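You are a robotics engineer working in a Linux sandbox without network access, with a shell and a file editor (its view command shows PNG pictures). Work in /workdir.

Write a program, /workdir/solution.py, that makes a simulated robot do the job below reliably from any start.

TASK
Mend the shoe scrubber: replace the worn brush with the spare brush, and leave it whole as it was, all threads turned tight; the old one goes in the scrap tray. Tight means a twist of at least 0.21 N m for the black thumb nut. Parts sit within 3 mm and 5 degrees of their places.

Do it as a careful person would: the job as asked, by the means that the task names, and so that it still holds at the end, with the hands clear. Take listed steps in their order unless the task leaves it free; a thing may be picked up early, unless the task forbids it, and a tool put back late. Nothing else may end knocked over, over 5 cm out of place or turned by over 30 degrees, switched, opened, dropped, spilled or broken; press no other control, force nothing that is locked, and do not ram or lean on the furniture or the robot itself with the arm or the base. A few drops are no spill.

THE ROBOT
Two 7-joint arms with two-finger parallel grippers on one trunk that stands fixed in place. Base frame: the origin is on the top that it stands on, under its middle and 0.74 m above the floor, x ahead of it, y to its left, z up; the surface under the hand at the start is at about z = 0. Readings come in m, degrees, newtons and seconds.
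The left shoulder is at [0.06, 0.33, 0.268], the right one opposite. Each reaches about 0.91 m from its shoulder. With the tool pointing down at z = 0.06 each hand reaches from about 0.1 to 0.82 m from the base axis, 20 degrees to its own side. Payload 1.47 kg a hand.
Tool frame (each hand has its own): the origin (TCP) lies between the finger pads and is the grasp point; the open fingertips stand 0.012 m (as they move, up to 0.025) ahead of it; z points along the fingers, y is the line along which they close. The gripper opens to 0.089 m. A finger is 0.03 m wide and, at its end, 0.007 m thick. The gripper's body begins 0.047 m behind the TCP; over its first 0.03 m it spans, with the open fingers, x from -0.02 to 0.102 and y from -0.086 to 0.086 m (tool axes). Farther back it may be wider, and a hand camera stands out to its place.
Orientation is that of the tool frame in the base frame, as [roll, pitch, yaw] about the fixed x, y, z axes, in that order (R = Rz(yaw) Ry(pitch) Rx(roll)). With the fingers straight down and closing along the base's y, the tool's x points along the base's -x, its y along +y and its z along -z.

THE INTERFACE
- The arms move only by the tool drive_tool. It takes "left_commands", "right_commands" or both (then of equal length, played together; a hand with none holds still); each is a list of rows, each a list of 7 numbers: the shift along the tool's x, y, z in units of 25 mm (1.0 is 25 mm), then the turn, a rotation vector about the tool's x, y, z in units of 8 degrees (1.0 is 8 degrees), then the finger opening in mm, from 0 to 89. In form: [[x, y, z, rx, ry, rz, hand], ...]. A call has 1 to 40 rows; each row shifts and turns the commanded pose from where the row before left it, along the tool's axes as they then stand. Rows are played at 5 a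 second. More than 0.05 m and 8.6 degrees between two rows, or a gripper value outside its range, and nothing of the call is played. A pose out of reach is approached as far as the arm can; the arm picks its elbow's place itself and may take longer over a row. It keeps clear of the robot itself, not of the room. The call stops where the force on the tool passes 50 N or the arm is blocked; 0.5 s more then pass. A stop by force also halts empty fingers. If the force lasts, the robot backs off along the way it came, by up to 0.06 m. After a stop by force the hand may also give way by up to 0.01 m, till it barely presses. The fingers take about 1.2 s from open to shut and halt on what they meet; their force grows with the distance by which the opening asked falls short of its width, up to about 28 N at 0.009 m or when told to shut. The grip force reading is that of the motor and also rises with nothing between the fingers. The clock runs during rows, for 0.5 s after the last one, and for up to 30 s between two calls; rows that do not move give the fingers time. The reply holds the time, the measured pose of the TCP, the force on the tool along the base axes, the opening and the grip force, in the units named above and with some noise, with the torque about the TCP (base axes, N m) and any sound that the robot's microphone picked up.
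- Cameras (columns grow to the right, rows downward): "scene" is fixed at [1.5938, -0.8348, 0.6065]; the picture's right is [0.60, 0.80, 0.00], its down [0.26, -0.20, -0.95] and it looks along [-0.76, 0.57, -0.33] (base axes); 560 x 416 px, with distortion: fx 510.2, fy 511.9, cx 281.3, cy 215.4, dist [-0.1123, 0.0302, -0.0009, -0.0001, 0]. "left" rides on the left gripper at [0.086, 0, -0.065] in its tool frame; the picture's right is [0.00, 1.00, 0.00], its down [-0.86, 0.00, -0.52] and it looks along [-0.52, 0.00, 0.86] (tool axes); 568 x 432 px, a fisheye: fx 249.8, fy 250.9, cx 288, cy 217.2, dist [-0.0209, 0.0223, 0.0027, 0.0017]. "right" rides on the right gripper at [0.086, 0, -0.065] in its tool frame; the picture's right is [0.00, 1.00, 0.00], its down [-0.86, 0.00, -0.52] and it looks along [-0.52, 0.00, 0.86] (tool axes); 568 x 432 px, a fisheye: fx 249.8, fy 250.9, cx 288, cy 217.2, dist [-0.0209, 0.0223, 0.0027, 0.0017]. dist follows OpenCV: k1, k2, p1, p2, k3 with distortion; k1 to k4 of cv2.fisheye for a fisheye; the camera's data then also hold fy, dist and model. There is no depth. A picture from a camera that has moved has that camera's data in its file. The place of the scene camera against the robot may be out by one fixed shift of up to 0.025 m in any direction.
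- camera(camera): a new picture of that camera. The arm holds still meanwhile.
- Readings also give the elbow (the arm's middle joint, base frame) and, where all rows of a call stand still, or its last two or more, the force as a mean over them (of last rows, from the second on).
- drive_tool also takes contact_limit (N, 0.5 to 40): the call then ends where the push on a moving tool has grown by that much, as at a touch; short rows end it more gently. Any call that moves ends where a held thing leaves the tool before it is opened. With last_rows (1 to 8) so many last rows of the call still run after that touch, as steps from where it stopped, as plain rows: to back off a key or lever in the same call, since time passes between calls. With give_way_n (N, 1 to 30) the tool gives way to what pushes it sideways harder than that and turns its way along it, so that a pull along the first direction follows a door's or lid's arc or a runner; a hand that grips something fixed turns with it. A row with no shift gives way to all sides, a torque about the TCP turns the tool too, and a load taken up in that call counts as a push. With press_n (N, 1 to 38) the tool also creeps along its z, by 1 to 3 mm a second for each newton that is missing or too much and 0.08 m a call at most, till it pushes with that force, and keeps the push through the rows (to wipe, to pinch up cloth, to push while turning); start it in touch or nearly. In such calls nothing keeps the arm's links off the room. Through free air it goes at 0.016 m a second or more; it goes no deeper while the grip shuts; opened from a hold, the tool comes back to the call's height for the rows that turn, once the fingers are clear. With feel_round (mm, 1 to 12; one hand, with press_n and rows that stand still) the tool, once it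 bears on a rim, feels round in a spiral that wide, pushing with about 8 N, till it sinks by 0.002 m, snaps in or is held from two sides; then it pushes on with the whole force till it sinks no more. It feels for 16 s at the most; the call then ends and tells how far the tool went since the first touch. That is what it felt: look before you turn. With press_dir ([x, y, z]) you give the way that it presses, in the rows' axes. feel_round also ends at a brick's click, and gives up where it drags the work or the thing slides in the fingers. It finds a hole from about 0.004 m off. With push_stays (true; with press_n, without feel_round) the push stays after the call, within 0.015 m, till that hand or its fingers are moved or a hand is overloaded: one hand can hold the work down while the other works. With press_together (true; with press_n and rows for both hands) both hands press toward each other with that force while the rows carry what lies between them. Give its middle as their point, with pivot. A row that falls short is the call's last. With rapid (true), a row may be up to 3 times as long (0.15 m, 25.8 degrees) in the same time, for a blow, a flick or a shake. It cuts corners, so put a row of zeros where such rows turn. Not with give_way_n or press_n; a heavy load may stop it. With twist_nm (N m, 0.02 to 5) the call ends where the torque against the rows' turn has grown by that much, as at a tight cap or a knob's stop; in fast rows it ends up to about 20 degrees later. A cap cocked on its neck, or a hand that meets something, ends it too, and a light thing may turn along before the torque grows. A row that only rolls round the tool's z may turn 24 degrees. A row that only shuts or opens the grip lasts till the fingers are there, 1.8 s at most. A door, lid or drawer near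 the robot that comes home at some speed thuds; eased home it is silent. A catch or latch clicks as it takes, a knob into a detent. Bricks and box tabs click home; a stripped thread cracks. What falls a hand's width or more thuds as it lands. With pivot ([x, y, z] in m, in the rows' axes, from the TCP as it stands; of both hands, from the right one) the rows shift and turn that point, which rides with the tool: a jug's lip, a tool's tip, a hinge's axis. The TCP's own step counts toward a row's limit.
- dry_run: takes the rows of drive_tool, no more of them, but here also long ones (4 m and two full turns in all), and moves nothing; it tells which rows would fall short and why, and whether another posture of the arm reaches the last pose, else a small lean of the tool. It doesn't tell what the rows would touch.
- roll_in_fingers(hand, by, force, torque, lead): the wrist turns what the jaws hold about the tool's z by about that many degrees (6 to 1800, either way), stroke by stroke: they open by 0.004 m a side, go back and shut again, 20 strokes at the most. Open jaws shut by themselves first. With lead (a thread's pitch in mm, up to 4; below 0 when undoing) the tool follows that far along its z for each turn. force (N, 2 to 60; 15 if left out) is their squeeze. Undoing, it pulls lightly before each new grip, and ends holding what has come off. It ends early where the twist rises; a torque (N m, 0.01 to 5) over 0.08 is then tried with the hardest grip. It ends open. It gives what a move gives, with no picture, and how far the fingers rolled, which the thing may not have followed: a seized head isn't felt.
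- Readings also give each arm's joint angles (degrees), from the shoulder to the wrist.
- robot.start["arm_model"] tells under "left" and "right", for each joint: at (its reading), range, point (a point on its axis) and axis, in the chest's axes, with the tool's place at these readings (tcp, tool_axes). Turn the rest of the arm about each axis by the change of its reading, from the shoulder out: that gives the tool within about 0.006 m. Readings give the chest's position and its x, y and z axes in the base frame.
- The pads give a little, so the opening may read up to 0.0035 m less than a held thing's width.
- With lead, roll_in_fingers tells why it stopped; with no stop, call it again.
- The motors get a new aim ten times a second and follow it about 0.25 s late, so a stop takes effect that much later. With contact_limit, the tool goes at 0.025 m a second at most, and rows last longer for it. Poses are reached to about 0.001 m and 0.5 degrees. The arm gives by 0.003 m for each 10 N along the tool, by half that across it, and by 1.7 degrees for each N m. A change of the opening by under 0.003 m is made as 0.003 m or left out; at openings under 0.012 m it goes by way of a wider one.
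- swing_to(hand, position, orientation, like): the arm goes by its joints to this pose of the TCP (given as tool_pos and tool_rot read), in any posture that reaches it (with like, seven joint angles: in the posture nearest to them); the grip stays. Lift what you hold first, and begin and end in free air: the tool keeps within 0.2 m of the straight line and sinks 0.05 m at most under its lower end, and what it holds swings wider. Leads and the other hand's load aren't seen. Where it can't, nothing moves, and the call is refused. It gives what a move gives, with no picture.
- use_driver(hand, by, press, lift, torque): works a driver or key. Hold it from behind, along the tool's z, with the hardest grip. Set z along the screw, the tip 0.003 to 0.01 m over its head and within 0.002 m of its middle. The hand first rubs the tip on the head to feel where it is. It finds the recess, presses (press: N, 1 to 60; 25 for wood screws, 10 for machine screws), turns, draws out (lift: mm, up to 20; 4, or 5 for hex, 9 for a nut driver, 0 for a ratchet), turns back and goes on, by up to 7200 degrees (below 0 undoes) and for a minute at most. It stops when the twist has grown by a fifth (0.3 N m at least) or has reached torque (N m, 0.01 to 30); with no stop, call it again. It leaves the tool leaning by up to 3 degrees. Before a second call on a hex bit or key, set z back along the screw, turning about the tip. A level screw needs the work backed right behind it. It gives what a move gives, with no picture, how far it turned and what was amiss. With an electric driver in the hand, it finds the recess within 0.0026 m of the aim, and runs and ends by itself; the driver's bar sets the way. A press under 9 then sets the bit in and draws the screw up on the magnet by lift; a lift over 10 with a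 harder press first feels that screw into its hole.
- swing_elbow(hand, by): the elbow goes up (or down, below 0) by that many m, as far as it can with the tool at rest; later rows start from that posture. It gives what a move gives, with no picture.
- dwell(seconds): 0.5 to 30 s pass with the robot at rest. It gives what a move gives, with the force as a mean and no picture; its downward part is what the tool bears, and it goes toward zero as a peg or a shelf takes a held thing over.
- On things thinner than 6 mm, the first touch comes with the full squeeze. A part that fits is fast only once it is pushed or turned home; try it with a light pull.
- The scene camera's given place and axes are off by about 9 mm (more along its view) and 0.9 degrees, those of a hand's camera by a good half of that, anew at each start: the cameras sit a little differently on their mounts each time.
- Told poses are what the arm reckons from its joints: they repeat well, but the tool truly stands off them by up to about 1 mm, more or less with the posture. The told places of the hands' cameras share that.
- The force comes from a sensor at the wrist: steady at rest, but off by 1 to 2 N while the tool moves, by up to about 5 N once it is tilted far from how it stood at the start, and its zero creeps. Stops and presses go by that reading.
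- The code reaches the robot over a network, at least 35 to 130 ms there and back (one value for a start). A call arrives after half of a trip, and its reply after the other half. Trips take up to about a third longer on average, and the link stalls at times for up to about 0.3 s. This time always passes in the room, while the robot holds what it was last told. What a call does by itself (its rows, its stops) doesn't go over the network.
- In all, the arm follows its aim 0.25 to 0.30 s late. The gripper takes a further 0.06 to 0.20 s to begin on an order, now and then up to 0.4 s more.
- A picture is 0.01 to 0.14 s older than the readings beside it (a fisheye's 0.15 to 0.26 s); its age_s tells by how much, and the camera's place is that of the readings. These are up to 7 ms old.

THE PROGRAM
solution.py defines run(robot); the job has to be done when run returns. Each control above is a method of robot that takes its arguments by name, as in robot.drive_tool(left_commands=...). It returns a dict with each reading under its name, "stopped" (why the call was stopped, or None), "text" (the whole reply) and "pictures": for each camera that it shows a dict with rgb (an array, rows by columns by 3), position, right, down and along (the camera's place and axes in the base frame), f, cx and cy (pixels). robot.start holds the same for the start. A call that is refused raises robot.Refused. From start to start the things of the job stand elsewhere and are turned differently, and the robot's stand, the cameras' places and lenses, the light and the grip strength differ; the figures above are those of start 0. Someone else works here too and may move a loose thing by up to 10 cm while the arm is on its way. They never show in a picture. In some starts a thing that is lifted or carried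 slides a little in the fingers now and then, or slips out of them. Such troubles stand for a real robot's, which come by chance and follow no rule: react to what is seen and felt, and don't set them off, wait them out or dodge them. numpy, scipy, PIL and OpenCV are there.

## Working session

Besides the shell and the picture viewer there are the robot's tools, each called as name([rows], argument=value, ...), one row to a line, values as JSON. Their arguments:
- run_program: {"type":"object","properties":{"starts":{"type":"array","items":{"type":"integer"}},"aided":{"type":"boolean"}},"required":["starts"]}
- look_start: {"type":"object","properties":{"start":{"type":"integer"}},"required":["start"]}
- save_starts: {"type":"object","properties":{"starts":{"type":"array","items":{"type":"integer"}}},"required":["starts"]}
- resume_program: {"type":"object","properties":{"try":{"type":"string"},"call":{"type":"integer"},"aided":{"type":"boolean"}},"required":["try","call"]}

Start 0 reads:
clock: 0.0
left_tool_pos: [0.3845, 0.0729, 0.363]
left_tool_rot: [180.0, 0.0, 180.0]
left_wrist_force: [0.0, 0.0, 0.0]
left_torque: [0.0, 0.0, 0.0]
left_gripper_width: 0.0888
left_gripper_force: 0.1
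left_joint angles: [37.8, -12.1, 0.5, 107.6, 0.1, 84.5, -141.7]
left_elbow: [0.0521, 0.3362, 0.5659]
right_tool_pos: [0.6653, -0.3298, 0.2162]
right_tool_rot: [180.0, 0.0, -180.0]
right_wrist_force: [0.0, 0.0, 0.0]
right_torque: [0.0, 0.0, 0.0]
right_gripper_width: 0.0888
right_gripper_force: 0.0
right_joint angles: [36.3, 37.0, -51.6, 81.2, 29.1, 75.6, 163.2]
right_elbow: [0.248, -0.243, 0.4821]
chest position: [-0.0001, -0.0001, 0.268]
chest axes: [[1.0, 0.0, 0.0], [0.0, 1.0, 0.0], [0.0, 0.0, 1.0]]
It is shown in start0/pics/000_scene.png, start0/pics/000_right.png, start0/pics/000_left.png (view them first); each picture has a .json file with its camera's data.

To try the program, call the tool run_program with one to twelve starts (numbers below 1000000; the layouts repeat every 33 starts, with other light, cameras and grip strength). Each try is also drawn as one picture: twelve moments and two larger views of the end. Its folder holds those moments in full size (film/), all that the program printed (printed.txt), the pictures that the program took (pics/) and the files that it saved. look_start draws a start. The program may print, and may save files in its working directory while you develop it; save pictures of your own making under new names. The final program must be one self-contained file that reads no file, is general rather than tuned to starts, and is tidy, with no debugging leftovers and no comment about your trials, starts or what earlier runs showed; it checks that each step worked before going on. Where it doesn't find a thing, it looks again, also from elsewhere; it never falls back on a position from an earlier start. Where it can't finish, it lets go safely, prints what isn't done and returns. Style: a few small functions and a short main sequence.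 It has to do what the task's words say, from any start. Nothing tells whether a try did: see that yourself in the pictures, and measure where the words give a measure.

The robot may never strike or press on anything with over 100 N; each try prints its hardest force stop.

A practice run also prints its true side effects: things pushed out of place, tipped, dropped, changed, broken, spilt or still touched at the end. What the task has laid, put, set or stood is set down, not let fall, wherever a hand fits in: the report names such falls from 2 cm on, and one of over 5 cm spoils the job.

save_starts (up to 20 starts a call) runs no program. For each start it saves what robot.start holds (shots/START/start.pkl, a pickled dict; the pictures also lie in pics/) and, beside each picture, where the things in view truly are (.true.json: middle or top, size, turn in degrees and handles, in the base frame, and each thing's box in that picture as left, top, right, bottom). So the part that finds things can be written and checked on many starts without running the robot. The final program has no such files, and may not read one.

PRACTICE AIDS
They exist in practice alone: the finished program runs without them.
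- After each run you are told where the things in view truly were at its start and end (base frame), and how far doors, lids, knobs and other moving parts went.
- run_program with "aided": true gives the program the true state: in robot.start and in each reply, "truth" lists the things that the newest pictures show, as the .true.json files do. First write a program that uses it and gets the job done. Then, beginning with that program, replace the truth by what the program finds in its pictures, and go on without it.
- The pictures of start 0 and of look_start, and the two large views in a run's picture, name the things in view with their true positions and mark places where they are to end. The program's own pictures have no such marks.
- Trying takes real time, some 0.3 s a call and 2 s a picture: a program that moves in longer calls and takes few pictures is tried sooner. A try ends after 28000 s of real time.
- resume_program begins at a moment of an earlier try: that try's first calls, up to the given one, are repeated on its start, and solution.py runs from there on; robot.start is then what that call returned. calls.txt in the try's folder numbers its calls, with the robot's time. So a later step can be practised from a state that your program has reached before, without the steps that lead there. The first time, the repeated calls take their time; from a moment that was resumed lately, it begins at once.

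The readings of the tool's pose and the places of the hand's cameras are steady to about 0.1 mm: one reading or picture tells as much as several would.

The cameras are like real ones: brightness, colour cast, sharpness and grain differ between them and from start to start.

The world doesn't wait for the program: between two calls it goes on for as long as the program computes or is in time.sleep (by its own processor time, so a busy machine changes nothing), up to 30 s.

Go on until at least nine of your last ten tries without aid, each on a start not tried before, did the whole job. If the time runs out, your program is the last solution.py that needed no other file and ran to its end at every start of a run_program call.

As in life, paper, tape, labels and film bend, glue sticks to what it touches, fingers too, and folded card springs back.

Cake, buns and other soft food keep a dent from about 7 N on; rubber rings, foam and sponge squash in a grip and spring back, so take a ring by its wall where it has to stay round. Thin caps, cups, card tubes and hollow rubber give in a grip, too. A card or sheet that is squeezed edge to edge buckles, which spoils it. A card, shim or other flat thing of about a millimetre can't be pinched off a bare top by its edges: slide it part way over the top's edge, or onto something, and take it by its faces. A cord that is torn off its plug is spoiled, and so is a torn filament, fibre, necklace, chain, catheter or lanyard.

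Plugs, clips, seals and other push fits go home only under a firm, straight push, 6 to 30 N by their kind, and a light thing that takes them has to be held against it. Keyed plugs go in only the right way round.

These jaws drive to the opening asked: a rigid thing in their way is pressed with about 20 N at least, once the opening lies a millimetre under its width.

```bash
cd /workdir; ls -laR . | head -50; cat start0/pics/*.json; nproc; python3 -V
```

```text
.:
total 16
drwxr-xr-x  4 agent agent 4096 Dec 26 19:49 .
drwxr-xr-x 22 root  root  4096 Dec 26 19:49 ..
drwxr-xr-x  2 agent agent 4096 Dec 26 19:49 pics
drwxr-xr-x  3 agent agent 4096 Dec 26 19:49 start0

./pics:
total 8
drwxr-xr-x 2 agent agent 4096 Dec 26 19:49 .
drwxr-xr-x 4 agent agent 4096 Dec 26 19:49 ..

./start0:
total 12
drwxr-xr-x 3 agent agent 4096 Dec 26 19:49 .
drwxr-xr-x 4 agent agent 4096 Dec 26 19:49 ..
drwxr-xr-x 2 agent agent 4096 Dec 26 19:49 pics

./start0/pics:
total 1128
drwxr-xr-x 2 agent agent   4096 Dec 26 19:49 .
drwxr-xr-x 3 agent agent   4096 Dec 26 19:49 ..
-rw-r--r-- 1 agent agent    269 Jan  1  1970 000_left.json
-rw-r--r-- 1 agent agent 384144 Jan  1  1970 000_left.png
-rw-r--r-- 1 agent agent    272 Jan  1  1970 000_right.json
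-rw-r--r-- 1 agent agent 377105 Jan  1  1970 000_right.png
-rw-r--r-- 1 agent agent    278 Jan  1  1970 000_scene.json
-rw-r--r-- 1 agent agent 365789 Jan  1  1970 000_scene.png
{"position": [0.2981, 0.0736, 0.4276], "right": [0.0004, 1.0, 0.0006], "down": [0.856, -0.0007, 0.5169], "along": [0.5169, 0.0003, -0.856], "f": 249.8, "cx": 288.0, "cy": 217.2, "fy": 250.9, "dist": [-0.0209, 0.0223, 0.0027, 0.0017], "model": "fisheye", "age_s": 0.227}{"position": [0.5794, -0.3292, 0.2808], "right": [-0.0004, 1.0, 0.0004], "down": [0.8556, 0.0001, 0.5176], "along": [0.5176, 0.0005, -0.8556], "f": 249.8, "cx": 288.0, "cy": 217.2, "fy": 250.9, "dist": [-0.0209, 0.0223, 0.0027, 0.0017], "model": "fisheye", "age_s": 0.245}{"position": [1.5938, -0.8348, 0.6065], "right": [0.5987, 0.8009, 0.0], "down": [0.2618, -0.1957, -0.9451], "along": [-0.7569, 0.5659, -0.3269], "f": 510.2, "cx": 281.3, "cy": 215.4, "fy": 511.9, "dist": [-0.1123, 0.0302, -0.0009, -0.0001, 0], "model": "radial", "age_s": 0.035}2
Python 3.13.15
```

View /workdir/start0/pics/000_scene.png

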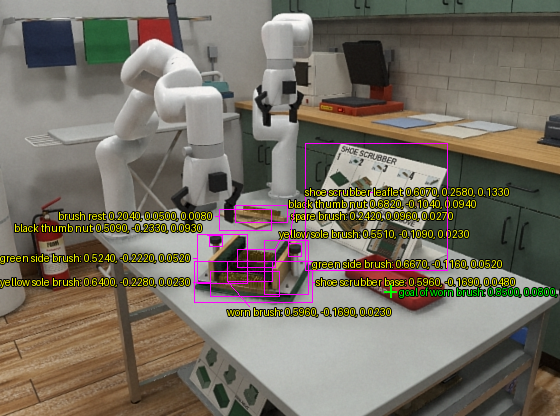

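View /workdir/start0/pics/000_right.png

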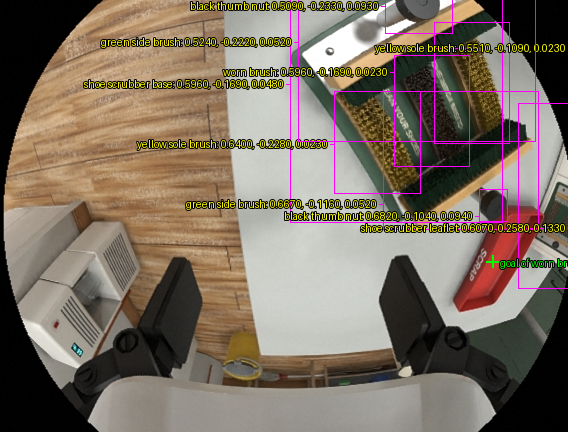

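View /workdir/start0/pics/000_left.png

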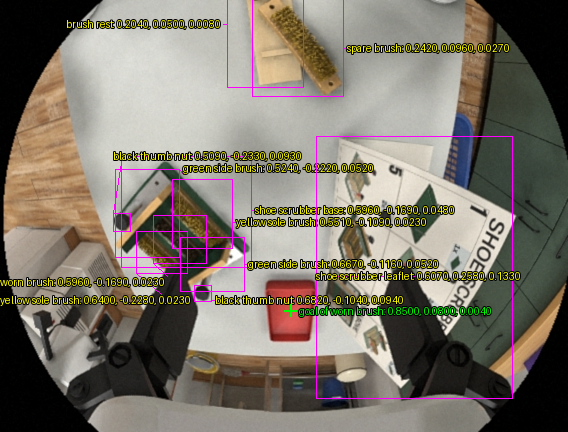

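save_starts(starts=[0,1,2,3,4,5,6,7,8,9,10,11,12,13,14,15,16,17,18,19])

```text
shots/0: start.pkl, pics/000_scene.true.json, pics/000_right.true.json, pics/000_left.true.json
shots/1: start.pkl, pics/000_scene.true.json, pics/000_right.true.json, pics/000_left.true.json
shots/2: start.pkl, pics/000_scene.true.json, pics/000_right.true.json, pics/000_left.true.json
shots/3: start.pkl, pics/000_scene.true.json, pics/000_right.true.json, pics/000_left.true.json
shots/4: start.pkl, pics/000_scene.true.json, pics/000_right.true.json, pics/000_left.true.json
shots/5: start.pkl, pics/000_scene.true.json, pics/000_right.true.json, pics/000_left.true.json
shots/6: start.pkl, pics/000_scene.true.json, pics/000_right.true.json, pics/000_left.true.json
shots/7: start.pkl, pics/000_scene.true.json, pics/000_right.true.json, pics/000_left.true.json
shots/8: start.pkl, pics/000_scene.true.json, pics/000_right.true.json, pics/000_left.true.json
shots/9: start.pkl, pics/000_scene.true.json, pics/000_right.true.json, pics/000_left.true.json
shots/10: start.pkl, pics/000_scene.true.json, pics/000_right.true.json, pics/000_left.true.json
shots/11: start.pkl, pics/000_scene.true.json, pics/000_right.true.json, pics/000_left.true.json
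shots/12: start.pkl, pics/000_scene.true.json, pics/000_right.true.json, pics/000_left.true.json
shots/13: start.pkl, pics/000_scene.true.json, pics/000_right.true.json, pics/000_left.true.json
shots/14: start.pkl, pics/000_scene.true.json, pics/000_right.true.json, pics/000_left.true.json
shots/15: start.pkl, pics/000_scene.true.json, pics/000_right.true.json, pics/000_left.true.json
shots/16: start.pkl, pics/000_scene.true.json, pics/000_right.true.json, pics/000_left.true.json
shots/17: start.pkl, pics/000_scene.true.json, pics/000_right.true.json, pics/000_left.true.json
shots/18: start.pkl, pics/000_scene.true.json, pics/000_right.true.json, pics/000_left.true.json
shots/19: start.pkl, pics/000_scene.true.json, pics/000_right.true.json, pics/000_left.true.json
```

save_starts(starts=[20,21,22,23,24,25,26,27,28,29,30,31,32])

```text
shots/20: start.pkl, pics/000_scene.true.json, pics/000_right.true.json, pics/000_left.true.json
shots/21: start.pkl, pics/000_scene.true.json, pics/000_right.true.json, pics/000_left.true.json
shots/22: start.pkl, pics/000_scene.true.json, pics/000_right.true.json, pics/000_left.true.json
shots/23: start.pkl, pics/000_scene.true.json, pics/000_right.true.json, pics/000_left.true.json
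shots/24: start.pkl, pics/000_scene.true.json, pics/000_right.true.json, pics/000_left.true.json
shots/25: start.pkl, pics/000_scene.true.json, pics/000_right.true.json, pics/000_left.true.json
shots/26: start.pkl, pics/000_scene.true.json, pics/000_right.true.json, pics/000_left.true.json
shots/27: start.pkl, pics/000_scene.true.json, pics/000_right.true.json, pics/000_left.true.json
shots/28: start.pkl, pics/000_scene.true.json, pics/000_right.true.json, pics/000_left.true.json
shots/29: start.pkl, pics/000_scene.true.json, pics/000_right.true.json, pics/000_left.true.json
shots/30: start.pkl, pics/000_scene.true.json, pics/000_right.true.json, pics/000_left.true.json
shots/31: start.pkl, pics/000_scene.true.json, pics/000_right.true.json, pics/000_left.true.json
shots/32: start.pkl, pics/000_scene.true.json, pics/000_right.true.json, pics/000_left.true.json
```

```bash
cd /workdir; ls -R shots/0; cat shots/0/pics/000_scene.true.json; echo; python3 -c "
import pickle
d=pickle.load(open('shots/0/start.pkl','rb'))
for k,v in d.items():
    if k=='pictures':
        for c,p in v.items(): print(c,{a:(b if a!='rgb' else b.shape) for a,b in p.items()})
    else: print(k,repr(v))
"; pip list 2>/dev/null
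```

```text
shots/0:
pics
start.pkl

shots/0/pics:
000_left.json
000_left.png
000_left.true.json
000_right.json
000_right.png
000_right.true.json
000_scene.json
000_scene.png
000_scene.true.json
{"time_s": 0.0, "things": [{"name": "shoe scrubber base", "centre": [0.596, -0.169, 0.048], "size": [0.26, 0.216, 0.096], "yaw": 37.0, "tilt": 0, "foot_top_z": [0.0, 0.096], "box": [194, 261, 312, 302]}, {"name": "spare brush", "centre": [0.242, 0.096, 0.027], "size": [0.176, 0.036, 0.032], "yaw": -143.0, "tilt": 16, "foot_top_z": [0.0, 0.053], "box": [235, 205, 287, 222]}, {"name": "yellow sole brush", "centre": [0.64, -0.228, 0.023], "size": [0.176, 0.036, 0.032], "yaw": 37.0, "tilt": 0, "foot_top_z": [0.007, 0.039], "box": [210, 271, 279, 296]}, {"name": "yellow sole brush", "centre": [0.551, -0.109, 0.023], "size": [0.176, 0.036, 0.032], "yaw": 37.0, "tilt": 0, "foot_top_z": [0.007, 0.039], "box": [237, 249, 275, 267]}, {"name": "green side brush", "centre": [0.524, -0.222, 0.052], "size": [0.066, 0.19, 0.062], "yaw": -143.0, "tilt": 0, "foot_top_z": [0.021, 0.083], "box": [197, 234, 247, 283]}, {"name": "green side brush", "centre": [0.667, -0.116, 0.052], "size": [0.066, 0.19, 0.062], "yaw": 37.0, "tilt": 0, "foot_top_z": [0.021, 0.083], "box": [264, 240, 308, 294]}, {"name": "black thumb nut", "centre": [0.509, -0.233, 0.093], "size": [0.032, 0.032, 0.021], "yaw": 37.0, "tilt": 0, "foot_top_z": [0.083, 0.104], "box": [209, 235, 222, 246]}, {"name": "black thumb nut", "centre": [0.682, -0.104, 0.094], "size": [0.032, 0.032, 0.021], "yaw": 37.0, "tilt": 0, "foot_top_z": [0.083, 0.104], "box": [288, 243, 301, 256]}, {"name": "worn brush", "centre": [0.596, -0.169, 0.023], "size": [0.176, 0.036, 0.032], "yaw": 37.0, "tilt": 0, "foot_top_z": [0.007, 0.039], "box": [227, 261, 272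, 281]}, {"name": "scrap", "top": [0.85, 0.08, 0.004], "size": [0.234, 0.114], "yaw": 0.0}, {"name": "shoe scrubber leaflet", "centre": [0.607, 0.258, 0.133], "size": [0.42, 0.193, 0.265], "yaw": 0.0, "tilt": 0, "foot_top_z": [0.0, 0.265], "box": [305, 143, 447, 270]}, {"name": "brush rest", "centre": [0.204, 0.05, 0.008], "size": [0.2, 0.07, 0.015], "yaw": 7.0, "tilt": 0, "foot_top_z": [0.0, 0.015], "box": [219, 209, 271, 230]}]}
stopped None
text 'clock: 0.0\nleft_tool_pos: [0.3845, 0.0729, 0.363]\nleft_tool_rot: [180.0, 0.0, 180.0]\nleft_wrist_force: [0.0, 0.0, 0.0]\nleft_torque: [0.0, 0.0, 0.0]\nleft_gripper_width: 0.0888\nleft_gripper_force: 0.1\nleft_joint angles: [37.8, -12.1, 0.5, 107.6, 0.1, 84.5, -141.7]\nleft_elbow: [0.0521, 0.3362, 0.5659]\nright_tool_pos: [0.6653, -0.3298, 0.2162]\nright_tool_rot: [180.0, 0.0, -180.0]\nright_wrist_force: [0.0, 0.0, 0.0]\nright_torque: [0.0, 0.0, 0.0]\nright_gripper_width: 0.0888\nright_gripper_force: 0.0\nright_joint angles: [36.3, 37.0, -51.6, 81.2, 29.1, 75.6, 163.2]\nright_elbow: [0.248, -0.243, 0.4821]\nchest position: [-0.0001, -0.0001, 0.268]\nchest axes: [[1.0, 0.0, 0.0], [0.0, 1.0, 0.0], [0.0, 0.0, 1.0]]'
clock 0.0
left_tool_pos [0.3845, 0.0729, 0.363]
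left_tool_rot [180.0, 0.0, 180.0]
left_wrist_force [0.0, 0.0, 0.0]
left_torque [0.0, 0.0, 0.0]
left_gripper_width 0.0888
left_gripper_force 0.1
left_joint angles [37.8, -12.1, 0.5, 107.6, 0.1, 84.5, -141.7]
left_elbow [0.0521, 0.3362, 0.5659]
right_tool_pos [0.6653, -0.3298, 0.2162]
right_tool_rot [180.0, 0.0, -180.0]
right_wrist_force [0.0, 0.0, 0.0]
right_torque [0.0, 0.0, 0.0]
right_gripper_width 0.0888
right_gripper_force 0.0
right_joint angles [36.3, 37.0, -51.6, 81.2, 29.1, 75.6, 163.2]
right_elbow [0.248, -0.243, 0.4821]
chest position [-0.0001, -0.0001, 0.268]
chest axes [[1.0, 0.0, 0.0], [0.0, 1.0, 0.0], [0.0, 0.0, 1.0]]
scene {'position': array([ 1.5938, -0.8348,  0.6065]), 'right': array([0.5987, 0.8009, 0.    ]), 'down': array([ 0.2618, -0.1957, -0.9451]), 'along': array([-0.7569,  0.5659, -0.3269]), 'f': 510.2, 'cx': 281.3, 'cy': 215.4, 'fy': 511.9, 'dist': array([-1.123e-01,  3.020e-02, -9.000e-04, -1.000e-04,  0.000e+00]), 'model': 'radial', 'age_s': 0.035, 'rgb': (416, 560, 3)}
right {'position': array([ 0.5794, -0.3292,  0.2808]), 'right': array([-4.e-04,  1.e+00,  4.e-04]), 'down': array([8.556e-01, 1.000e-04, 5.176e-01]), 'along': array([ 5.176e-01,  5.000e-04, -8.556e-01]), 'f': 249.8, 'cx': 288.0, 'cy': 217.2, 'fy': 250.9, 'dist': array([-0.0209,  0.0223,  0.0027,  0.0017]), 'model': 'fisheye', 'age_s': 0.245, 'rgb': (432, 568, 3)}
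left {'position': array([0.2981, 0.0736, 0.4276]), 'right': array([4.e-04, 1.e+00, 6.e-04]), 'down': array([ 8.560e-01, -7.000e-04,  5.169e-01]), 'along': array([ 5.169e-01,  3.000e-04, -8.560e-01]), 'f': 249.8, 'cx': 288.0, 'cy': 217.2, 'fy': 250.9, 'dist': array([-0.0209,  0.0223,  0.0027,  0.0017]), 'model': 'fisheye', 'age_s': 0.227, 'rgb': (432, 568, 3)}
arm_model {'left': {'at': [37.83, -12.12, 0.49, 107.63, 0.11, 84.51, -141.73], 'range': [[-175.0, 175.0], [-116.0, 118.0], [-175.0, 175.0], [-3.0, 181.0], [-175.0, 175.0], [-95.0, 178.0], [-175.0, 175.0]], 'point': [[0.06, 0.33, 0.0], [0.06, 0.33, 0.0], [0.0114, 0.3677, 0.2865], [0.0517, 0.3359, 0.2975], [0.325, 0.1199, 0.3418], [0.325, 0.1199, 0.3418], [0.3846, 0.0728, 0.2448]], 'axis': [[0.0, 0.0, -1.0], [0.6133, 0.7899, 0.0], [0.1659, -0.1288, -0.9777], [0.6199, 0.7847, 0.0018], [-0.7812, 0.6169, 0.096], [0.6197, 0.7848, 0.0], [0.0002, -0.0001, 1.0]], 'slides': [False, False, False, False, False, False, False], 'tcp': [0.3846, 0.0728, 0.095], 'tool_axes': [[-1.0, 0.0004, 0.0002], [0.0004, 1.0, 0.0001], [-0.0002, 0.0001, -1.0]]}, 'right': {'at': [36.25, 37.04, -51.56, 81.16, 29.14, 75.63, 163.2], 'range': [[-175.0, 175.0], [-116.0, 118.0], [-175.0, 175.0], [-3.0, 181.0], [-175.0, 175.0], [-95.0, 178.0], [-175.0, 175.0]], 'point': [[0.06, -0.33, 0.0], [0.06, -0.33, 0.0], [0.2023, -0.2256, 0.2339], [0.2477, -0.2434, 0.2142], [0.5923, -0.3078, 0.1951], [0.5923, -0.3078, 0.1951], [0.6652, -0.3297, 0.0982]], 'axis': [[0.0, 0.0, 1.0], [-0.5913, 0.8064, 0.0], [0.4858, 0.3562, 0.7982], [0.1365, 0.871, -0.4718], [0.9277, -0.2794, -0.2474], [0.2884, 0.9575, 0.0], [0.0008, -0.0002, -1.0]], 'slides': [False, False, False, False, False, False, False], 'tcp': [0.6653, -0.3298, -0.0516], 'tool_axes': [[-1.0, -0.0007, -0.0008], [-0.0007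, 1.0, -0.0002], [0.0008, -0.0002, -1.0]]}}
```

```bash
cd /workdir; mkdir -p v; python3 -c "
import numpy, scipy, cv2, PIL; print(numpy.__version__, scipy.__version__, cv2.__version__, PIL.__version__)
"; python3 -c "import matplotlib" ; python3 -c "import torch"; python3 -c "import sklearn"; python3 -c "import numba"; which gcc cc g++; free -g
cat > /workdir/mk1.py <<'E'
import pickle, json, numpy as np, cv2
from PIL import Image
for s in range(33):
    T={}
    for c in ['scene','left','right']:
        t=json.load(open(f'shots/{s}/pics/000_{c}.true.json'))
        for th in t['things']:
            T[(th['name'],tuple(th.get('centre',th.get('top'))))]=th
    d=pickle.load(open(f'shots/{s}/start.pkl','rb'))
    print(s,'L',d['left_tool_pos'],d['left_tool_rot'],'R',d['right_tool_pos'],d['right_tool_rot'], d['chest position'], d['pictures']['scene']['position'])
    for k,th in T.items():
        print('    ',k[0],k[1],th['size'],th['yaw'],th.get('tilt'),th.get('foot_top_z'))
E
python3 mk1.py > all_true.txt; head -120 all_true.txt
```

```text
2.3.5 1.16.1 4.12.0 12.3.0
               total        used        free      shared  buff/cache   available
Mem:               3           0           3           0           0           3
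Swap:              0           0           0
0 L [0.3845, 0.0729, 0.363] [180.0, 0.0, 180.0] R [0.6653, -0.3298, 0.2162] [180.0, 0.0, -180.0] [-0.0001, -0.0001, 0.268] [ 1.5938 -0.8348  0.6065]
     shoe scrubber base (0.596, -0.169, 0.048) [0.26, 0.216, 0.096] 37.0 0 [0.0, 0.096]
     spare brush (0.242, 0.096, 0.027) [0.176, 0.036, 0.032] -143.0 16 [0.0, 0.053]
     yellow sole brush (0.64, -0.228, 0.023) [0.176, 0.036, 0.032] 37.0 0 [0.007, 0.039]
     yellow sole brush (0.551, -0.109, 0.023) [0.176, 0.036, 0.032] 37.0 0 [0.007, 0.039]
     green side brush (0.524, -0.222, 0.052) [0.066, 0.19, 0.062] -143.0 0 [0.021, 0.083]
     green side brush (0.667, -0.116, 0.052) [0.066, 0.19, 0.062] 37.0 0 [0.021, 0.083]
     black thumb nut (0.509, -0.233, 0.093) [0.032, 0.032, 0.021] 37.0 0 [0.083, 0.104]
     black thumb nut (0.682, -0.104, 0.094) [0.032, 0.032, 0.021] 37.0 0 [0.083, 0.104]
     worn brush (0.596, -0.169, 0.023) [0.176, 0.036, 0.032] 37.0 0 [0.007, 0.039]
     scrap (0.85, 0.08, 0.004) [0.234, 0.114] 0.0 None None
     shoe scrubber leaflet (0.607, 0.258, 0.133) [0.42, 0.193, 0.265] 0.0 0 [0.0, 0.265]
     brush rest (0.204, 0.05, 0.008) [0.2, 0.07, 0.015] 7.0 0 [0.0, 0.015]
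1 L [0.3317, 0.3226, 0.359] [-180.0, 0.1, -179.9] R [0.4627, 0.0024, 0.2927] [180.0, 0.0, -180.0] [-0.0001, -0.0002, 0.2681] [-0.0199 -0.011   1.0727]
     shoe scrubber base (0.313, 0.134, 0.048) [0.26, 0.216, 0.096] -93.0 0 [0.0, 0.096]
     spare brush (0.363, 0.414, 0.028) [0.176, 0.036, 0.032] 81.0 8 [0.0, 0.056]
     yellow sole brush (0.239, 0.138, 0.023) [0.176, 0.036, 0.032] -93.0 0 [0.007, 0.039]
     yellow sole brush (0.387, 0.13, 0.023) [0.176, 0.036, 0.032] -93.0 0 [0.007, 0.039]
     green side brush (0.318, 0.223, 0.052) [0.066, 0.19, 0.062] 87.0 0 [0.021, 0.083]
     green side brush (0.308, 0.045, 0.052) [0.066, 0.19, 0.062] -93.0 0 [0.021, 0.083]
     black thumb nut (0.319, 0.242, 0.093) [0.032, 0.032, 0.021] -93.0 0 [0.083, 0.104]
     black thumb nut (0.307, 0.026, 0.093) [0.032, 0.032, 0.021] -93.0 0 [0.083, 0.104]
     worn brush (0.313, 0.134, 0.023) [0.176, 0.036, 0.032] -93.0 0 [0.007, 0.039]
     scrap (0.398, -0.16, 0.004) [0.234, 0.114] -121.0 None None
     shoe scrubber leaflet (0.59, 0.214, 0.133) [0.42, 0.193, 0.265] -98.0 0 [0.0, 0.265]
     scrap tray (0.398, -0.16, 0.018) [0.24, 0.12, 0.035] -121.0 0 [0.0, 0.035]
     brush rest (0.381, 0.495, 0.008) [0.2, 0.07, 0.015] -84.0 0 [0.0, 0.015]
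2 L [0.222, 0.6963, 0.361] [-180.0, 0.0, -180.0] R [0.391, 0.0194, 0.3802] [-180.0, 0.0, -179.9] [0.0, -0.0001, 0.2681] [-0.2289  1.0103  0.4722]
     shoe scrubber base (0.324, 0.174, 0.048) [0.26, 0.216, 0.096] -138.0 0 [0.0, 0.096]
     spare brush (0.4, 0.565, 0.025) [0.176, 0.036, 0.032] -159.0 0 [0.009, 0.041]
     yellow sole brush (0.275, 0.229, 0.023) [0.176, 0.036, 0.032] -138.0 0 [0.007, 0.039]
     yellow sole brush (0.373, 0.119, 0.023) [0.176, 0.036, 0.032] -138.0 0 [0.007, 0.039]
     green side brush (0.391, 0.233, 0.052) [0.066, 0.19, 0.062] 42.0 0 [0.021, 0.083]
     green side brush (0.257, 0.115, 0.052) [0.066, 0.19, 0.062] -138.0 0 [0.021, 0.083]
     black thumb nut (0.405, 0.246, 0.093) [0.032, 0.032, 0.021] -138.0 0 [0.083, 0.104]
     black thumb nut (0.243, 0.102, 0.094) [0.032, 0.032, 0.021] -138.0 0 [0.083, 0.104]
     worn brush (0.324, 0.174, 0.023) [0.176, 0.036, 0.032] -138.0 0 [0.007, 0.039]
     scrap (0.422, -0.138, 0.004) [0.234, 0.114] -99.0 None None
     shoe scrubber leaflet (0.615, 0.146, 0.133) [0.42, 0.193, 0.265] -89.0 0 [0.0, 0.265]
     scrap tray (0.422, -0.138, 0.018) [0.24, 0.12, 0.035] -99.0 0 [0.0, 0.035]
     brush rest (0.378, 0.472, 0.008) [0.2, 0.07, 0.015] -101.0 0 [0.0, 0.015]
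3 L [0.2446, 0.6856, 0.3568] [180.0, -0.1, 179.9] R [0.3868, -0.0595, 0.3088] [-180.0, 0.0, 180.0] [-0.0, -0.0, 0.2681] [-0.0175  0.0398  1.1468]
     shoe scrubber base (0.288, 0.125, 0.048) [0.26, 0.216, 0.096] -78.0 0 [0.0, 0.096]
     spare brush (0.388, 0.509, 0.03) [0.176, 0.036, 0.032] 53.0 8 [0.005, 0.055]
     yellow sole brush (0.216, 0.11, 0.023) [0.176, 0.036, 0.032] -78.0 0 [0.007, 0.039]
     yellow sole brush (0.361, 0.14, 0.023) [0.176, 0.036, 0.032] -78.0 0 [0.007, 0.039]
     green side brush (0.27, 0.212, 0.052) [0.066, 0.19, 0.062] 102.0 0 [0.021, 0.083]
     green side brush (0.306, 0.038, 0.052) [0.066, 0.19, 0.062] -78.0 0 [0.021, 0.083]
     black thumb nut (0.266, 0.231, 0.093) [0.032, 0.032, 0.021] -78.0 0 [0.083, 0.104]
     black thumb nut (0.31, 0.019, 0.094) [0.032, 0.032, 0.021] -78.0 0 [0.083, 0.104]
     worn brush (0.288, 0.125, 0.023) [0.176, 0.036, 0.032] -78.0 0 [0.007, 0.039]
     scrap (0.397, -0.179, 0.004) [0.234, 0.114] -109.0 None None
     scrap tray (0.397, -0.179, 0.018) [0.24, 0.12, 0.035] -109.0 0 [0.0, 0.035]
     shoe scrubber leaflet (0.626, 0.186, 0.133) [0.42, 0.193, 0.265] -92.0 0 [0.0, 0.265]
4 L [0.3424, 0.1894, 0.375] [180.0, 0.1, 179.9] R [0.3788, -0.0984, 0.2886] [-180.0, 0.0, -179.9] [0.0, -0.0, 0.2681] [-0.0653  0.0589  1.138 ]
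     shoe scrubber base (0.223, 0.034, 0.048) [0.26, 0.216, 0.096] -90.0 0 [0.0, 0.096]
     spare brush (0.374, 0.384, 0.028) [0.176, 0.036, 0.032] 106.0 8 [0.001, 0.056]
     yellow sole brush (0.149, 0.034, 0.023) [0.176, 0.036, 0.032] -90.0 0 [0.007, 0.039]
     yellow sole brush (0.297, 0.035, 0.023) [0.176, 0.036, 0.032] -90.0 0 [0.007, 0.039]
     green side brush (0.223, 0.123, 0.052) [0.066, 0.19, 0.062] 90.0 0 [0.021, 0.083]
     green side brush (0.223, -0.055, 0.052) [0.066, 0.19, 0.062] -90.0 0 [0.021, 0.083]
     black thumb nut (0.222, 0.142, 0.093) [0.032, 0.032, 0.021] -90.0 0 [0.083, 0.104]
     black thumb nut (0.223, -0.074, 0.094) [0.032, 0.032, 0.021] -90.0 0 [0.083, 0.104]
     worn brush (0.223, 0.034, 0.023) [0.176, 0.036, 0.032] -90.0 0 [0.007, 0.039]
     scrap (0.367, -0.29, 0.004) [0.234, 0.114] -68.0 None None
     scrap tray (0.367, -0.29, 0.018) [0.24, 0.12, 0.035] -68.0 0 [0.0, 0.035]
     shoe scrubber leaflet (0.563, 0.134, 0.133) [0.42, 0.193, 0.265] -94.0 0 [0.0, 0.265]
     brush rest (0.353, 0.31, 0.008) [0.2, 0.07, 0.015] -93.0 0 [0.0, 0.015]
5 L [0.3816, 0.0887, 0.3162] [-180.0, 0.0, -179.9] R [0.4096, -0.2152, 0.3251] [-180.0, 0.0, -180.0] [0.0, 0.0001, 0.268] [-0.1197 -0.1591  1.1225]
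     shoe scrubber base (0.232, 0.01, 0.048) [0.26, 0.216, 0.096] -63.0 0 [0.0, 0.096]
     spare brush (0.403, 0.412, 0.029) [0.176, 0.036, 0.032] 36.0 8 [0.004, 0.054]
     yellow sole brush (0.166, -0.023, 0.023) [0.176, 0.036, 0.032] -63.0 0 [0.007, 0.039]
     yellow sole brush (0.298, 0.044, 0.023) [0.176, 0.036, 0.032] -63.0 0 [0.007, 0.039]
     green side brush (0.192, 0.09, 0.052) [0.066, 0.19, 0.062] 117.0 0 [0.021, 0.083]
     green side brush (0.272, -0.069, 0.052) [0.066, 0.19, 0.062] -63.0 0 [0.021, 0.083]
     black thumb nut (0.183, 0.107, 0.093) [0.032, 0.032, 0.021] -63.0 0 [0.083, 0.104]
     black thumb nut (0.281, -0.086, 0.094) [0.032, 0.032, 0.021] -63.0 0 [0.083, 0.104]
     worn brush (0.232, 0.01, 0.023) [0.176, 0.036, 0.032] -63.0 0 [0.007, 0.039]
     scrap (0.442, -0.343, 0.004) [0.234, 0.114] -83.0 None None
     shoe scrubber leaflet (0.623, 0.036, 0.133) [0.42, 0.193, 0.265] -93.0 0 [0.0, 0.265]
     scrap tray (0.442, -0.343, 0.018) [0.24, 0.12, 0.035] -83.0 0 [0.0, 0.035]
     brush rest (0.381, 0.338, 0.008) [0.2, 0.07, 0.015] -86.0 0 [0.0, 0.015]
6 L [0.3541, 0.5341, 0.3439] [-180.0, 0.0, 180.0] R [0.3871, 0.0579, 0.2958] [-180.0, 0.0, -180.0] [0.0001, 0.0001, 0.2679] [-0.0406  1.0145  0.5196]
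     shoe scrubber base (0.246, 0.177, 0.048) [0.26, 0.216, 0.096] -87.0 0 [0.0, 0.096]
     spare brush (0.386, 0.547, 0.03) [0.176, 0.036, 0.032] -177.0 14 [0.007, 0.054]
     yellow sole brush (0.172, 0.174, 0.023) [0.176, 0.036, 0.032] -87.0 0 [0.007, 0.039]
     yellow sole brush (0.32, 0.181, 0.023) [0.176, 0.036, 0.032] -87.0 0 [0.007, 0.039]
     green side brush (0.241, 0.266, 0.052) [0.066, 0.19, 0.062] 93.0 0 [0.021, 0.083]
     green side brush (0.25, 0.089, 0.052) [0.066, 0.19, 0.062] -87.0 0 [0.021, 0.083]
     black thumb nut (0.24, 0.285, 0.093) [0.032, 0.032, 0.021] -87.0 0 [0.083, 0.104]
     black thumb nut (0.251, 0.069, 0.094) [0.032, 0.032, 0.021] -87.0 0 [0.083, 0.104]
     worn brush (0.246, 0.177, 0.023) [0.176, 0.036, 0.032] -87.0 0 [0.007, 0.039]
     scrap (0.427, -0.148, 0.004) [0.234, 0.114] -89.0 None None
     shoe scrubber leaflet (0.587, 0.228, 0.133) [0.42, 0.193, 0.265] -93.0 0 [0.0, 0.265]
     brush rest (0.388, 0.507, 0.008) [0.2, 0.07, 0.015] -96.0 0 [0.0, 0.015]
     scrap tray (0.427, -0.148, 0.018) [0.24, 0.12, 0.035] -89.0 0 [0.0, 0.035]
7 L [0.4041, 0.4975, 0.3421] [179.9, 0.1, -179.9] R [0.3899, 0.0383, 0.3481] [180.0, 0.0, 179.9] [-0.0001, -0.0, 0.268] [-0.0114  1.0201  0.5192]
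     shoe scrubber base (0.32, 0.199, 0.048) [0.26, 0.216, 0.096] -80.0 0 [0.0, 0.096]
     spare brush (0.352, 0.56, 0.028) [0.176, 0.036, 0.032] 10.0 8 [0.0, 0.056]
     yellow sole brush (0.247, 0.187, 0.023) [0.176, 0.036, 0.032] -80.0 0 [0.007, 0.039]
     yellow sole brush (0.393, 0.212, 0.023) [0.176, 0.036, 0.032] -80.0 0 [0.007, 0.039]
     green side brush (0.305, 0.287, 0.052) [0.066, 0.19, 0.062] 100.0 0 [0.021, 0.083]
     green side brush (0.335, 0.111, 0.052) [0.066, 0.19, 0.062] -80.0 0 [0.021, 0.083]
     black thumb nut (0.302, 0.306, 0.093) [0.032, 0.032, 0.021] -80.0 0 [0.083, 0.104]
     black thumb nut (0.338, 0.093, 0.094) [0.032, 0.032, 0.021] -80.0 0 [0.083, 0.104]
     worn brush (0.32, 0.199, 0.023) [0.176, 0.036, 0.032] -80.0 0 [0.007, 0.039]
     scrap (0.445, -0.135, 0.004) [0.234, 0.114] -110.0 None None
     brush rest (0.324, 0.483, 0.008) [0.2, 0.07, 0.015] -91.0 0 [0.0, 0.015]
     shoe scrubber leaflet (0.578, 0.235, 0.133) [0.42, 0.193, 0.265] -88.0 0 [0.0, 0.265]
     scrap tray (0.445, -0.135, 0.018) [0.24, 0.12, 0.035] -110.0 0 [0.0, 0.035]
8 L [0.3859, 0.0669, 0.2982] [-180.0, 0.0, 180.0] R [0.4338, -0.33, 0.2981] [180.0, 0.0, -179.9] [-0.0, 0.0, 0.2678] [ 1.3082 -0.6524  0.5188]
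     shoe scrubber base (0.539, -0.131, 0.048) [0.26, 0.216, 0.096] 40.0 0 [0.0, 0.096]
     spare brush (0.248, 0.088, 0.025) [0.176, 0.036, 0.032] 60.0 6 [0.0, 0.049]
     yellow sole brush (0.586, -0.188, 0.023) [0.176, 0.036, 0.032] 40.0 0 [0.007, 0.039]
     yellow sole brush (0.491, -0.074, 0.023) [0.176, 0.036, 0.032] 40.0 0 [0.007, 0.039]
     green side brush (0.471, -0.188, 0.052) [0.066, 0.19, 0.062] -140.0 0 [0.021, 0.083]
     green side brush (0.607, -0.074, 0.052) [0.066, 0.19, 0.062] 40.0 0 [0.021, 0.083]
     black thumb nut (0.456, -0.2, 0.093) [0.032, 0.032, 0.021] 40.0 0 [0.083, 0.104]
     black thumb nut (0.621, -0.062, 0.094) [0.032, 0.032, 0.021] 40.0 0 [0.083, 0.104]
     worn brush (0.539, -0.131, 0.023) [0.176, 0.036, 0.032] 40.0 0 [0.007, 0.039]Traceback (most recent call last):
  File "<string>", line 1, in <module>
    import matplotlib
ModuleNotFoundError: No module named 'matplotlib'
Traceback (most recent call last):
  File "<string>", line 1, in <module>
    import torch
ModuleNotFoundError: No module named 'torch'
Traceback (most recent call last):
  File "<string>", line 1, in <module>
    import sklearn
ModuleNotFoundError: No module named 'sklearn'
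Traceback (most recent call last):
  File "<string>", line 1, in <module>
    import numba
ModuleNotFoundError: No module named 'numba'
which: no gcc in (/usr/local/sbin:/usr/local/bin:/usr/sbin:/usr/bin:/sbin:/bin)
which: no cc in (/usr/local/sbin:/usr/local/bin:/usr/sbin:/usr/bin:/sbin:/bin)
which: no g++ in (/usr/local/sbin:/usr/local/bin:/usr/sbin:/usr/bin:/sbin:/bin)
```

```bash
cd /workdir; cat > mk2.py <<'E'
import pickle, json, numpy as np, cv2
from PIL import Image
for s in range(33):
    T={}
    for c in ['scene','left','right']:
        t=json.load(open(f'shots/{s}/pics/000_{c}.true.json'))
        for th in t['things']:
            T[th['name']]=th
    d=pickle.load(open(f'shots/{s}/start.pkl','rb'))
    f=lambda n: (f"{T[n].get('centre',T[n].get('top'))[0]:.2f},{T[n].get('centre',T[n].get('top'))[1]:.2f},{T[n]['yaw']:.0f}"+(f" t{T[n]['tilt']}" if T[n].get('tilt') else '')) if n in T else '-'
    print(s,'base',f('shoe scrubber base'),'| worn',f('worn brush'),'| spare',f('spare brush'),'| rest',f('brush rest'),'| scrap',f('scrap'),'| leaf',f('shoe scrubber leaflet'), set(T)-{'shoe scrubber base','worn brush','spare brush','brush rest','scrap','shoe scrubber leaflet','scrap tray','black thumb nut','green side brush','yellow sole brush'} or '')
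ims=[]
for s in range(33):
    d=pickle.load(open(f'shots/{s}/start.pkl','rb'))
    row=[]
    for c in ['scene','left','right']:
        im=d['pictures'][c]['rgb']
        if s<2: print(im.shape)
        im=cv2.resize(im,(568,432)); 
        cv2.putText(im,f'{s} {c}',(5,20),0,0.7,(255,255,0),2)
        row.append(im)
    ims.append(np.hstack(row))
for k in range(11):
    Image.fromarray(np.vstack(ims[3*k:3*k+3])).save(f'v/ov{k}.png')
E
python3 mk2.py
```

```text
0 base 0.60,-0.17,37 | worn 0.60,-0.17,37 | spare 0.24,0.10,-143 t16 | rest 0.20,0.05,7 | scrap 0.85,0.08,0 | leaf 0.61,0.26,0 
1 base 0.31,0.13,-93 | worn 0.31,0.13,-93 | spare 0.36,0.41,81 t8 | rest 0.38,0.49,-84 | scrap 0.40,-0.16,-121 | leaf 0.59,0.21,-98 
2 base 0.32,0.17,-138 | worn 0.32,0.17,-138 | spare 0.40,0.56,-159 | rest 0.38,0.47,-101 | scrap 0.42,-0.14,-99 | leaf 0.61,0.15,-89 
3 base 0.29,0.12,-78 | worn 0.29,0.12,-78 | spare 0.39,0.51,53 t8 | rest - | scrap 0.40,-0.18,-109 | leaf 0.63,0.19,-92 
4 base 0.22,0.03,-90 | worn 0.22,0.03,-90 | spare 0.37,0.38,106 t8 | rest 0.35,0.31,-93 | scrap 0.37,-0.29,-68 | leaf 0.56,0.13,-94 
5 base 0.23,0.01,-63 | worn 0.23,0.01,-63 | spare 0.40,0.41,36 t8 | rest 0.38,0.34,-86 | scrap 0.44,-0.34,-83 | leaf 0.62,0.04,-93 
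6 base 0.25,0.18,-87 | worn 0.25,0.18,-87 | spare 0.39,0.55,-177 t14 | rest 0.39,0.51,-96 | scrap 0.43,-0.15,-89 | leaf 0.59,0.23,-93 
7 base 0.32,0.20,-80 | worn 0.32,0.20,-80 | spare 0.35,0.56,10 t8 | rest 0.32,0.48,-91 | scrap 0.45,-0.14,-110 | leaf 0.58,0.23,-88 
8 base 0.54,-0.13,40 | worn 0.54,-0.13,40 | spare 0.25,0.09,60 t6 | rest 0.22,0.06,-17 | scrap 0.88,0.04,12 | leaf 0.56,0.26,-1 
9 base 0.26,0.02,-126 | worn 0.26,0.02,-126 | spare 0.35,0.38,63 t16 | rest 0.40,0.34,-91 | scrap 0.44,-0.29,-86 | leaf 0.57,0.07,-95 
10 base 0.22,0.08,-95 | worn 0.22,0.08,-95 | spare 0.34,0.32,160 t10 | rest 0.39,0.39,-112 | scrap 0.33,-0.24,-117 | leaf 0.58,-0.02,-88 
11 base 0.25,0.07,-73 | worn 0.25,0.07,-73 | spare 0.29,0.41,-115 t14 | rest 0.34,0.35,-76 | scrap 0.28,-0.28,-105 | leaf 0.52,0.06,-90 
12 base 0.20,0.10,-87 | worn 0.20,0.10,-87 | spare 0.37,0.51,95 t7 | rest 0.39,0.42,-83 | scrap 0.37,-0.20,-100 | leaf 0.59,0.15,-87 
13 base 0.22,0.02,-117 | worn 0.22,0.02,-117 | spare 0.43,0.34,10 t5 | rest 0.39,0.35,-88 | scrap 0.39,-0.33,-90 | leaf 0.61,0.01,-92 
14 base 0.21,0.03,-70 | worn 0.21,0.03,-70 | spare 0.44,0.39,40 t8 | rest 0.40,0.32,-86 | scrap 0.39,-0.31,-113 | leaf 0.59,0.06,-95 
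15 base 0.26,0.11,-95 | worn 0.26,0.11,-95 | spare 0.39,0.48,71 t8 | rest 0.38,0.40,-69 | scrap 0.39,-0.23,-84 | leaf 0.59,0.15,-90 
16 base 0.22,0.10,-107 | worn 0.22,0.10,-107 | spare 0.37,0.50,-83 t9 | rest 0.31,0.44,-112 | scrap 0.41,-0.22,-95 | leaf 0.57,0.14,-86 
17 base 0.23,0.01,-125 | worn 0.23,0.01,-125 | spare 0.40,0.39,-117 t7 | rest 0.39,0.30,-100 | scrap 0.37,-0.33,-83 | leaf 0.62,0.01,-92 
18 base 0.25,0.09,-93 | worn 0.25,0.09,-93 | spare 0.41,0.35,-15 t17 | rest 0.38,0.35,-51 | scrap 0.40,-0.20,-62 | leaf 0.63,0.05,-89 
19 base 0.20,0.09,-98 | worn 0.20,0.09,-98 | spare 0.41,0.22,80 t7 | rest 0.39,0.31,-82 | scrap 0.43,-0.34,-93 | leaf 0.60,0.04,-91 
20 base 0.18,0.03,-89 | worn 0.18,0.03,-89 | spare 0.39,0.40,-126 t9 | rest 0.43,0.34,-106 | scrap 0.39,-0.31,-72 | leaf 0.62,-0.01,-88 
21 base 0.30,0.11,-63 | worn 0.30,0.11,-63 | spare 0.44,0.42,166 | rest 0.41,0.43,-120 | scrap 0.42,-0.23,-94 | leaf 0.62,0.07,-92 
22 base 0.20,0.03,-97 | worn 0.20,0.03,-97 | spare 0.36,0.32,-12 t6 | rest 0.41,0.33,-85 | scrap 0.45,-0.30,-86 | leaf 0.59,0.07,-87 
23 base 0.21,0.12,-82 | worn 0.21,0.12,-82 | spare 0.37,0.41,-160 t7 | rest 0.38,0.45,-109 | scrap 0.39,-0.22,-114 | leaf 0.63,0.14,-93 
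24 base 0.22,0.13,-93 | worn 0.22,0.13,-93 | spare 0.40,0.47,-50 t8 | rest 0.38,0.39,-87 | scrap 0.38,-0.25,-93 | leaf 0.62,0.14,-87 
25 base 0.22,0.01,-96 | worn 0.22,0.01,-96 | spare 0.42,0.28,-52 t7 | rest 0.39,0.37,-82 | scrap 0.38,-0.30,-77 | leaf 0.61,0.06,-91 
26 base 0.22,0.04,-80 | worn 0.22,0.04,-80 | spare 0.41,0.41,-104 t7 | rest 0.41,0.31,-78 | scrap 0.49,-0.32,-115 | leaf 0.60,0.14,-94 
27 base 0.24,0.01,-63 | worn 0.24,0.01,-63 | spare 0.39,0.33,100 | rest 0.40,0.31,-72 | scrap 0.42,-0.32,-102 | leaf 0.60,0.07,-94 
28 base 0.24,0.13,-85 | worn 0.24,0.13,-85 | spare 0.39,0.43,24 t6 | rest 0.42,0.34,-93 | scrap 0.39,-0.16,-101 | leaf 0.62,0.11,-89 
29 base 0.18,0.10,-94 | worn 0.18,0.10,-94 | spare 0.26,0.36,-116 t8 | rest 0.31,0.37,-60 | scrap 0.42,-0.27,-103 | leaf 0.54,0.10,-95 
30 base 0.27,0.09,-99 | worn 0.27,0.09,-99 | spare 0.33,0.44,-174 t12 | rest 0.33,0.37,-90 | scrap 0.33,-0.23,-62 | leaf 0.53,0.15,-93 
31 base 0.21,0.10,-90 | worn 0.21,0.10,-90 | spare 0.42,0.35,-82 t13 | rest 0.37,0.36,-87 | scrap 0.48,-0.33,-68 | leaf 0.62,0.04,-88 
32 base 0.28,0.11,-40 | worn 0.28,0.11,-40 | spare 0.36,0.46,11 t6 | rest 0.41,0.45,-101 | scrap 0.47,-0.21,-88 | leaf 0.58,0.16,-88 
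(416, 560, 3)
(432, 568, 3)
(432, 568, 3)
(416, 560, 3)
(432, 568, 3)
(432, 568, 3)
```

View /workdir/v/ov0.png

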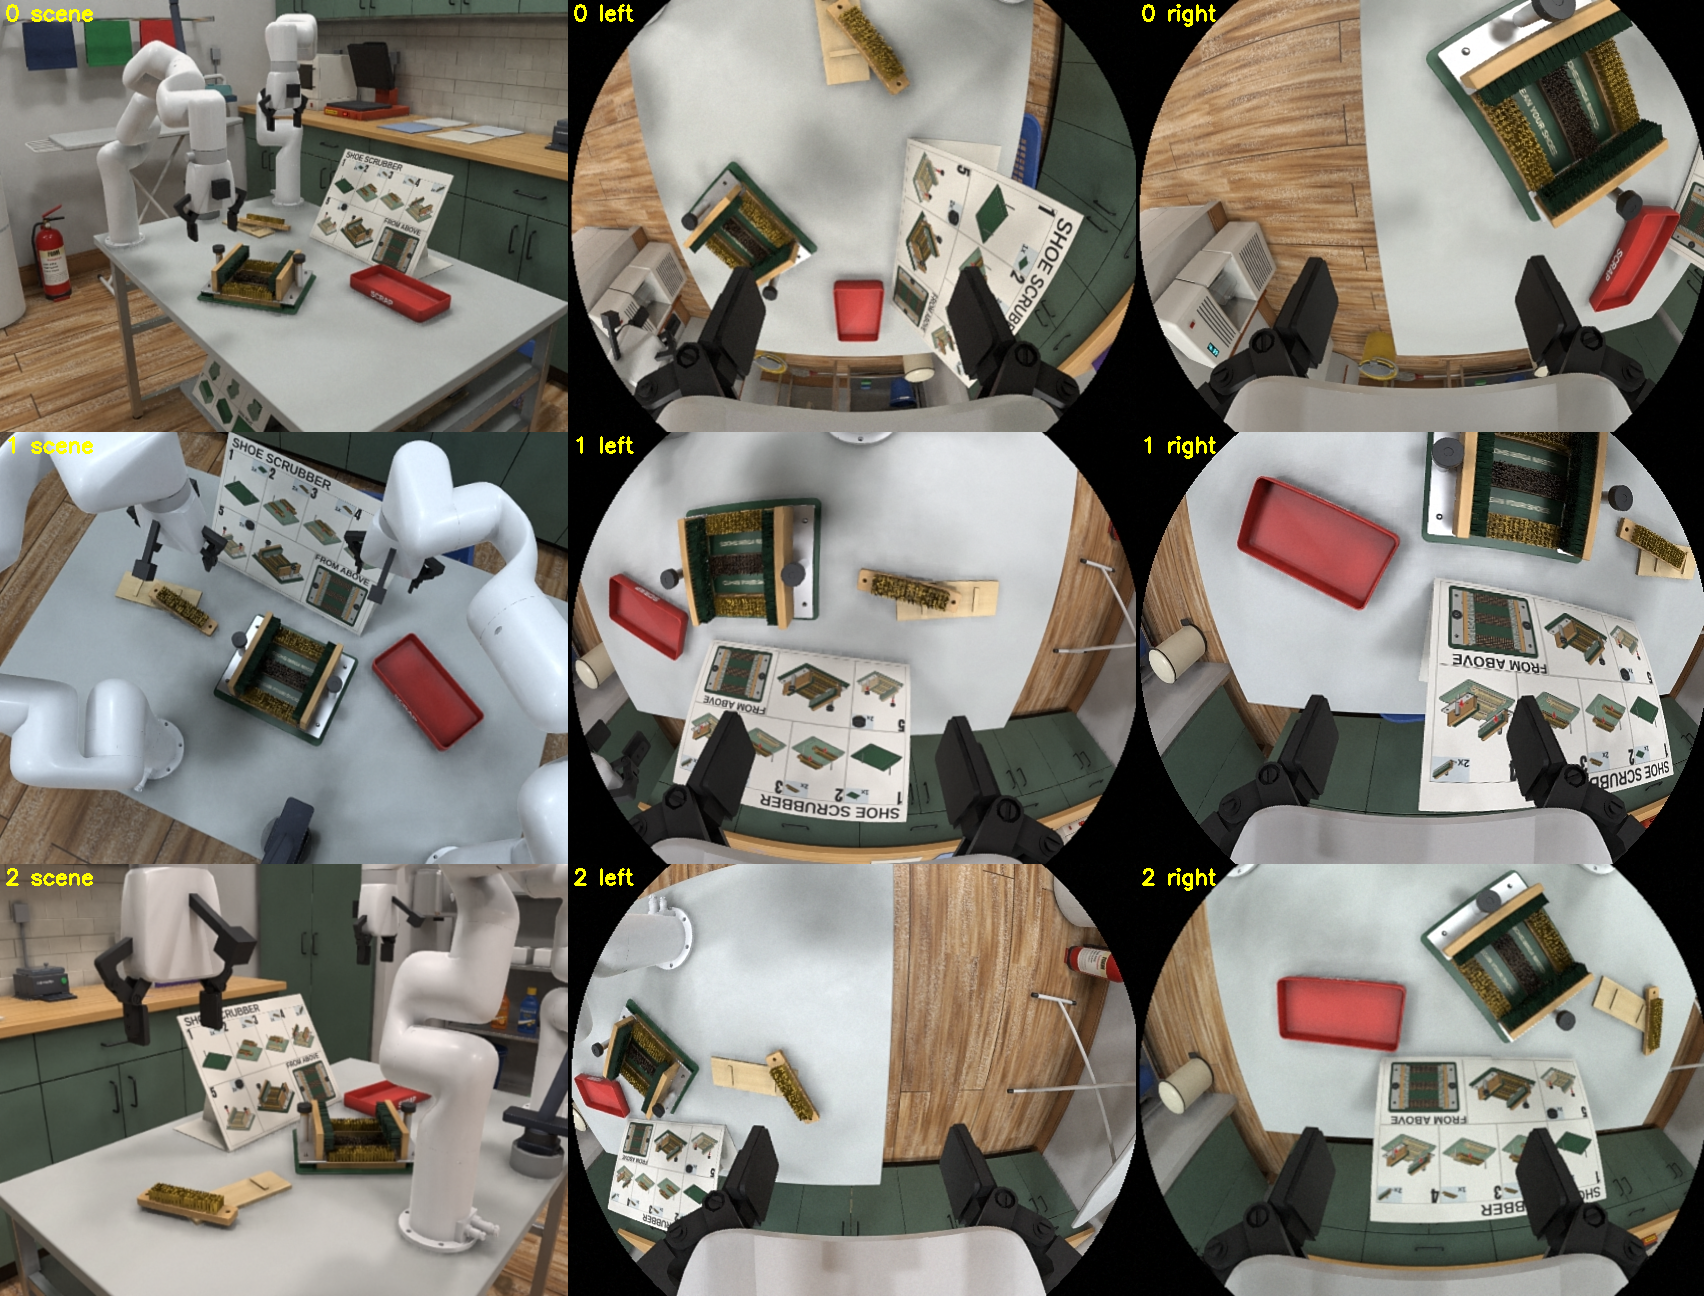

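```bash
cd /workdir; cat > crop.py <<'E'
import sys, cv2
from PIL import Image
def crop(src,box,k,out,rot=0):
    im=Image.open(src).convert('RGB').crop(box)
    im=im.resize((im.width*k,im.height*k),Image.BICUBIC)
    if rot: im=im.rotate(rot,expand=True)
    im.save(out)
if __name__=='__main__':
    a=sys.argv
    crop(a[1],tuple(map(int,a[2:6])),int(a[6]),a[7],int(a[8]) if len(a)>8 else 0)
E
python3 crop.py shots/1/pics/000_right.png 270 130 560 390 4 v/a.png 180; python3 crop.py shots/0/pics/000_right.png 270 0 560 240 4 v/b.png
```

```text
(no output)
```

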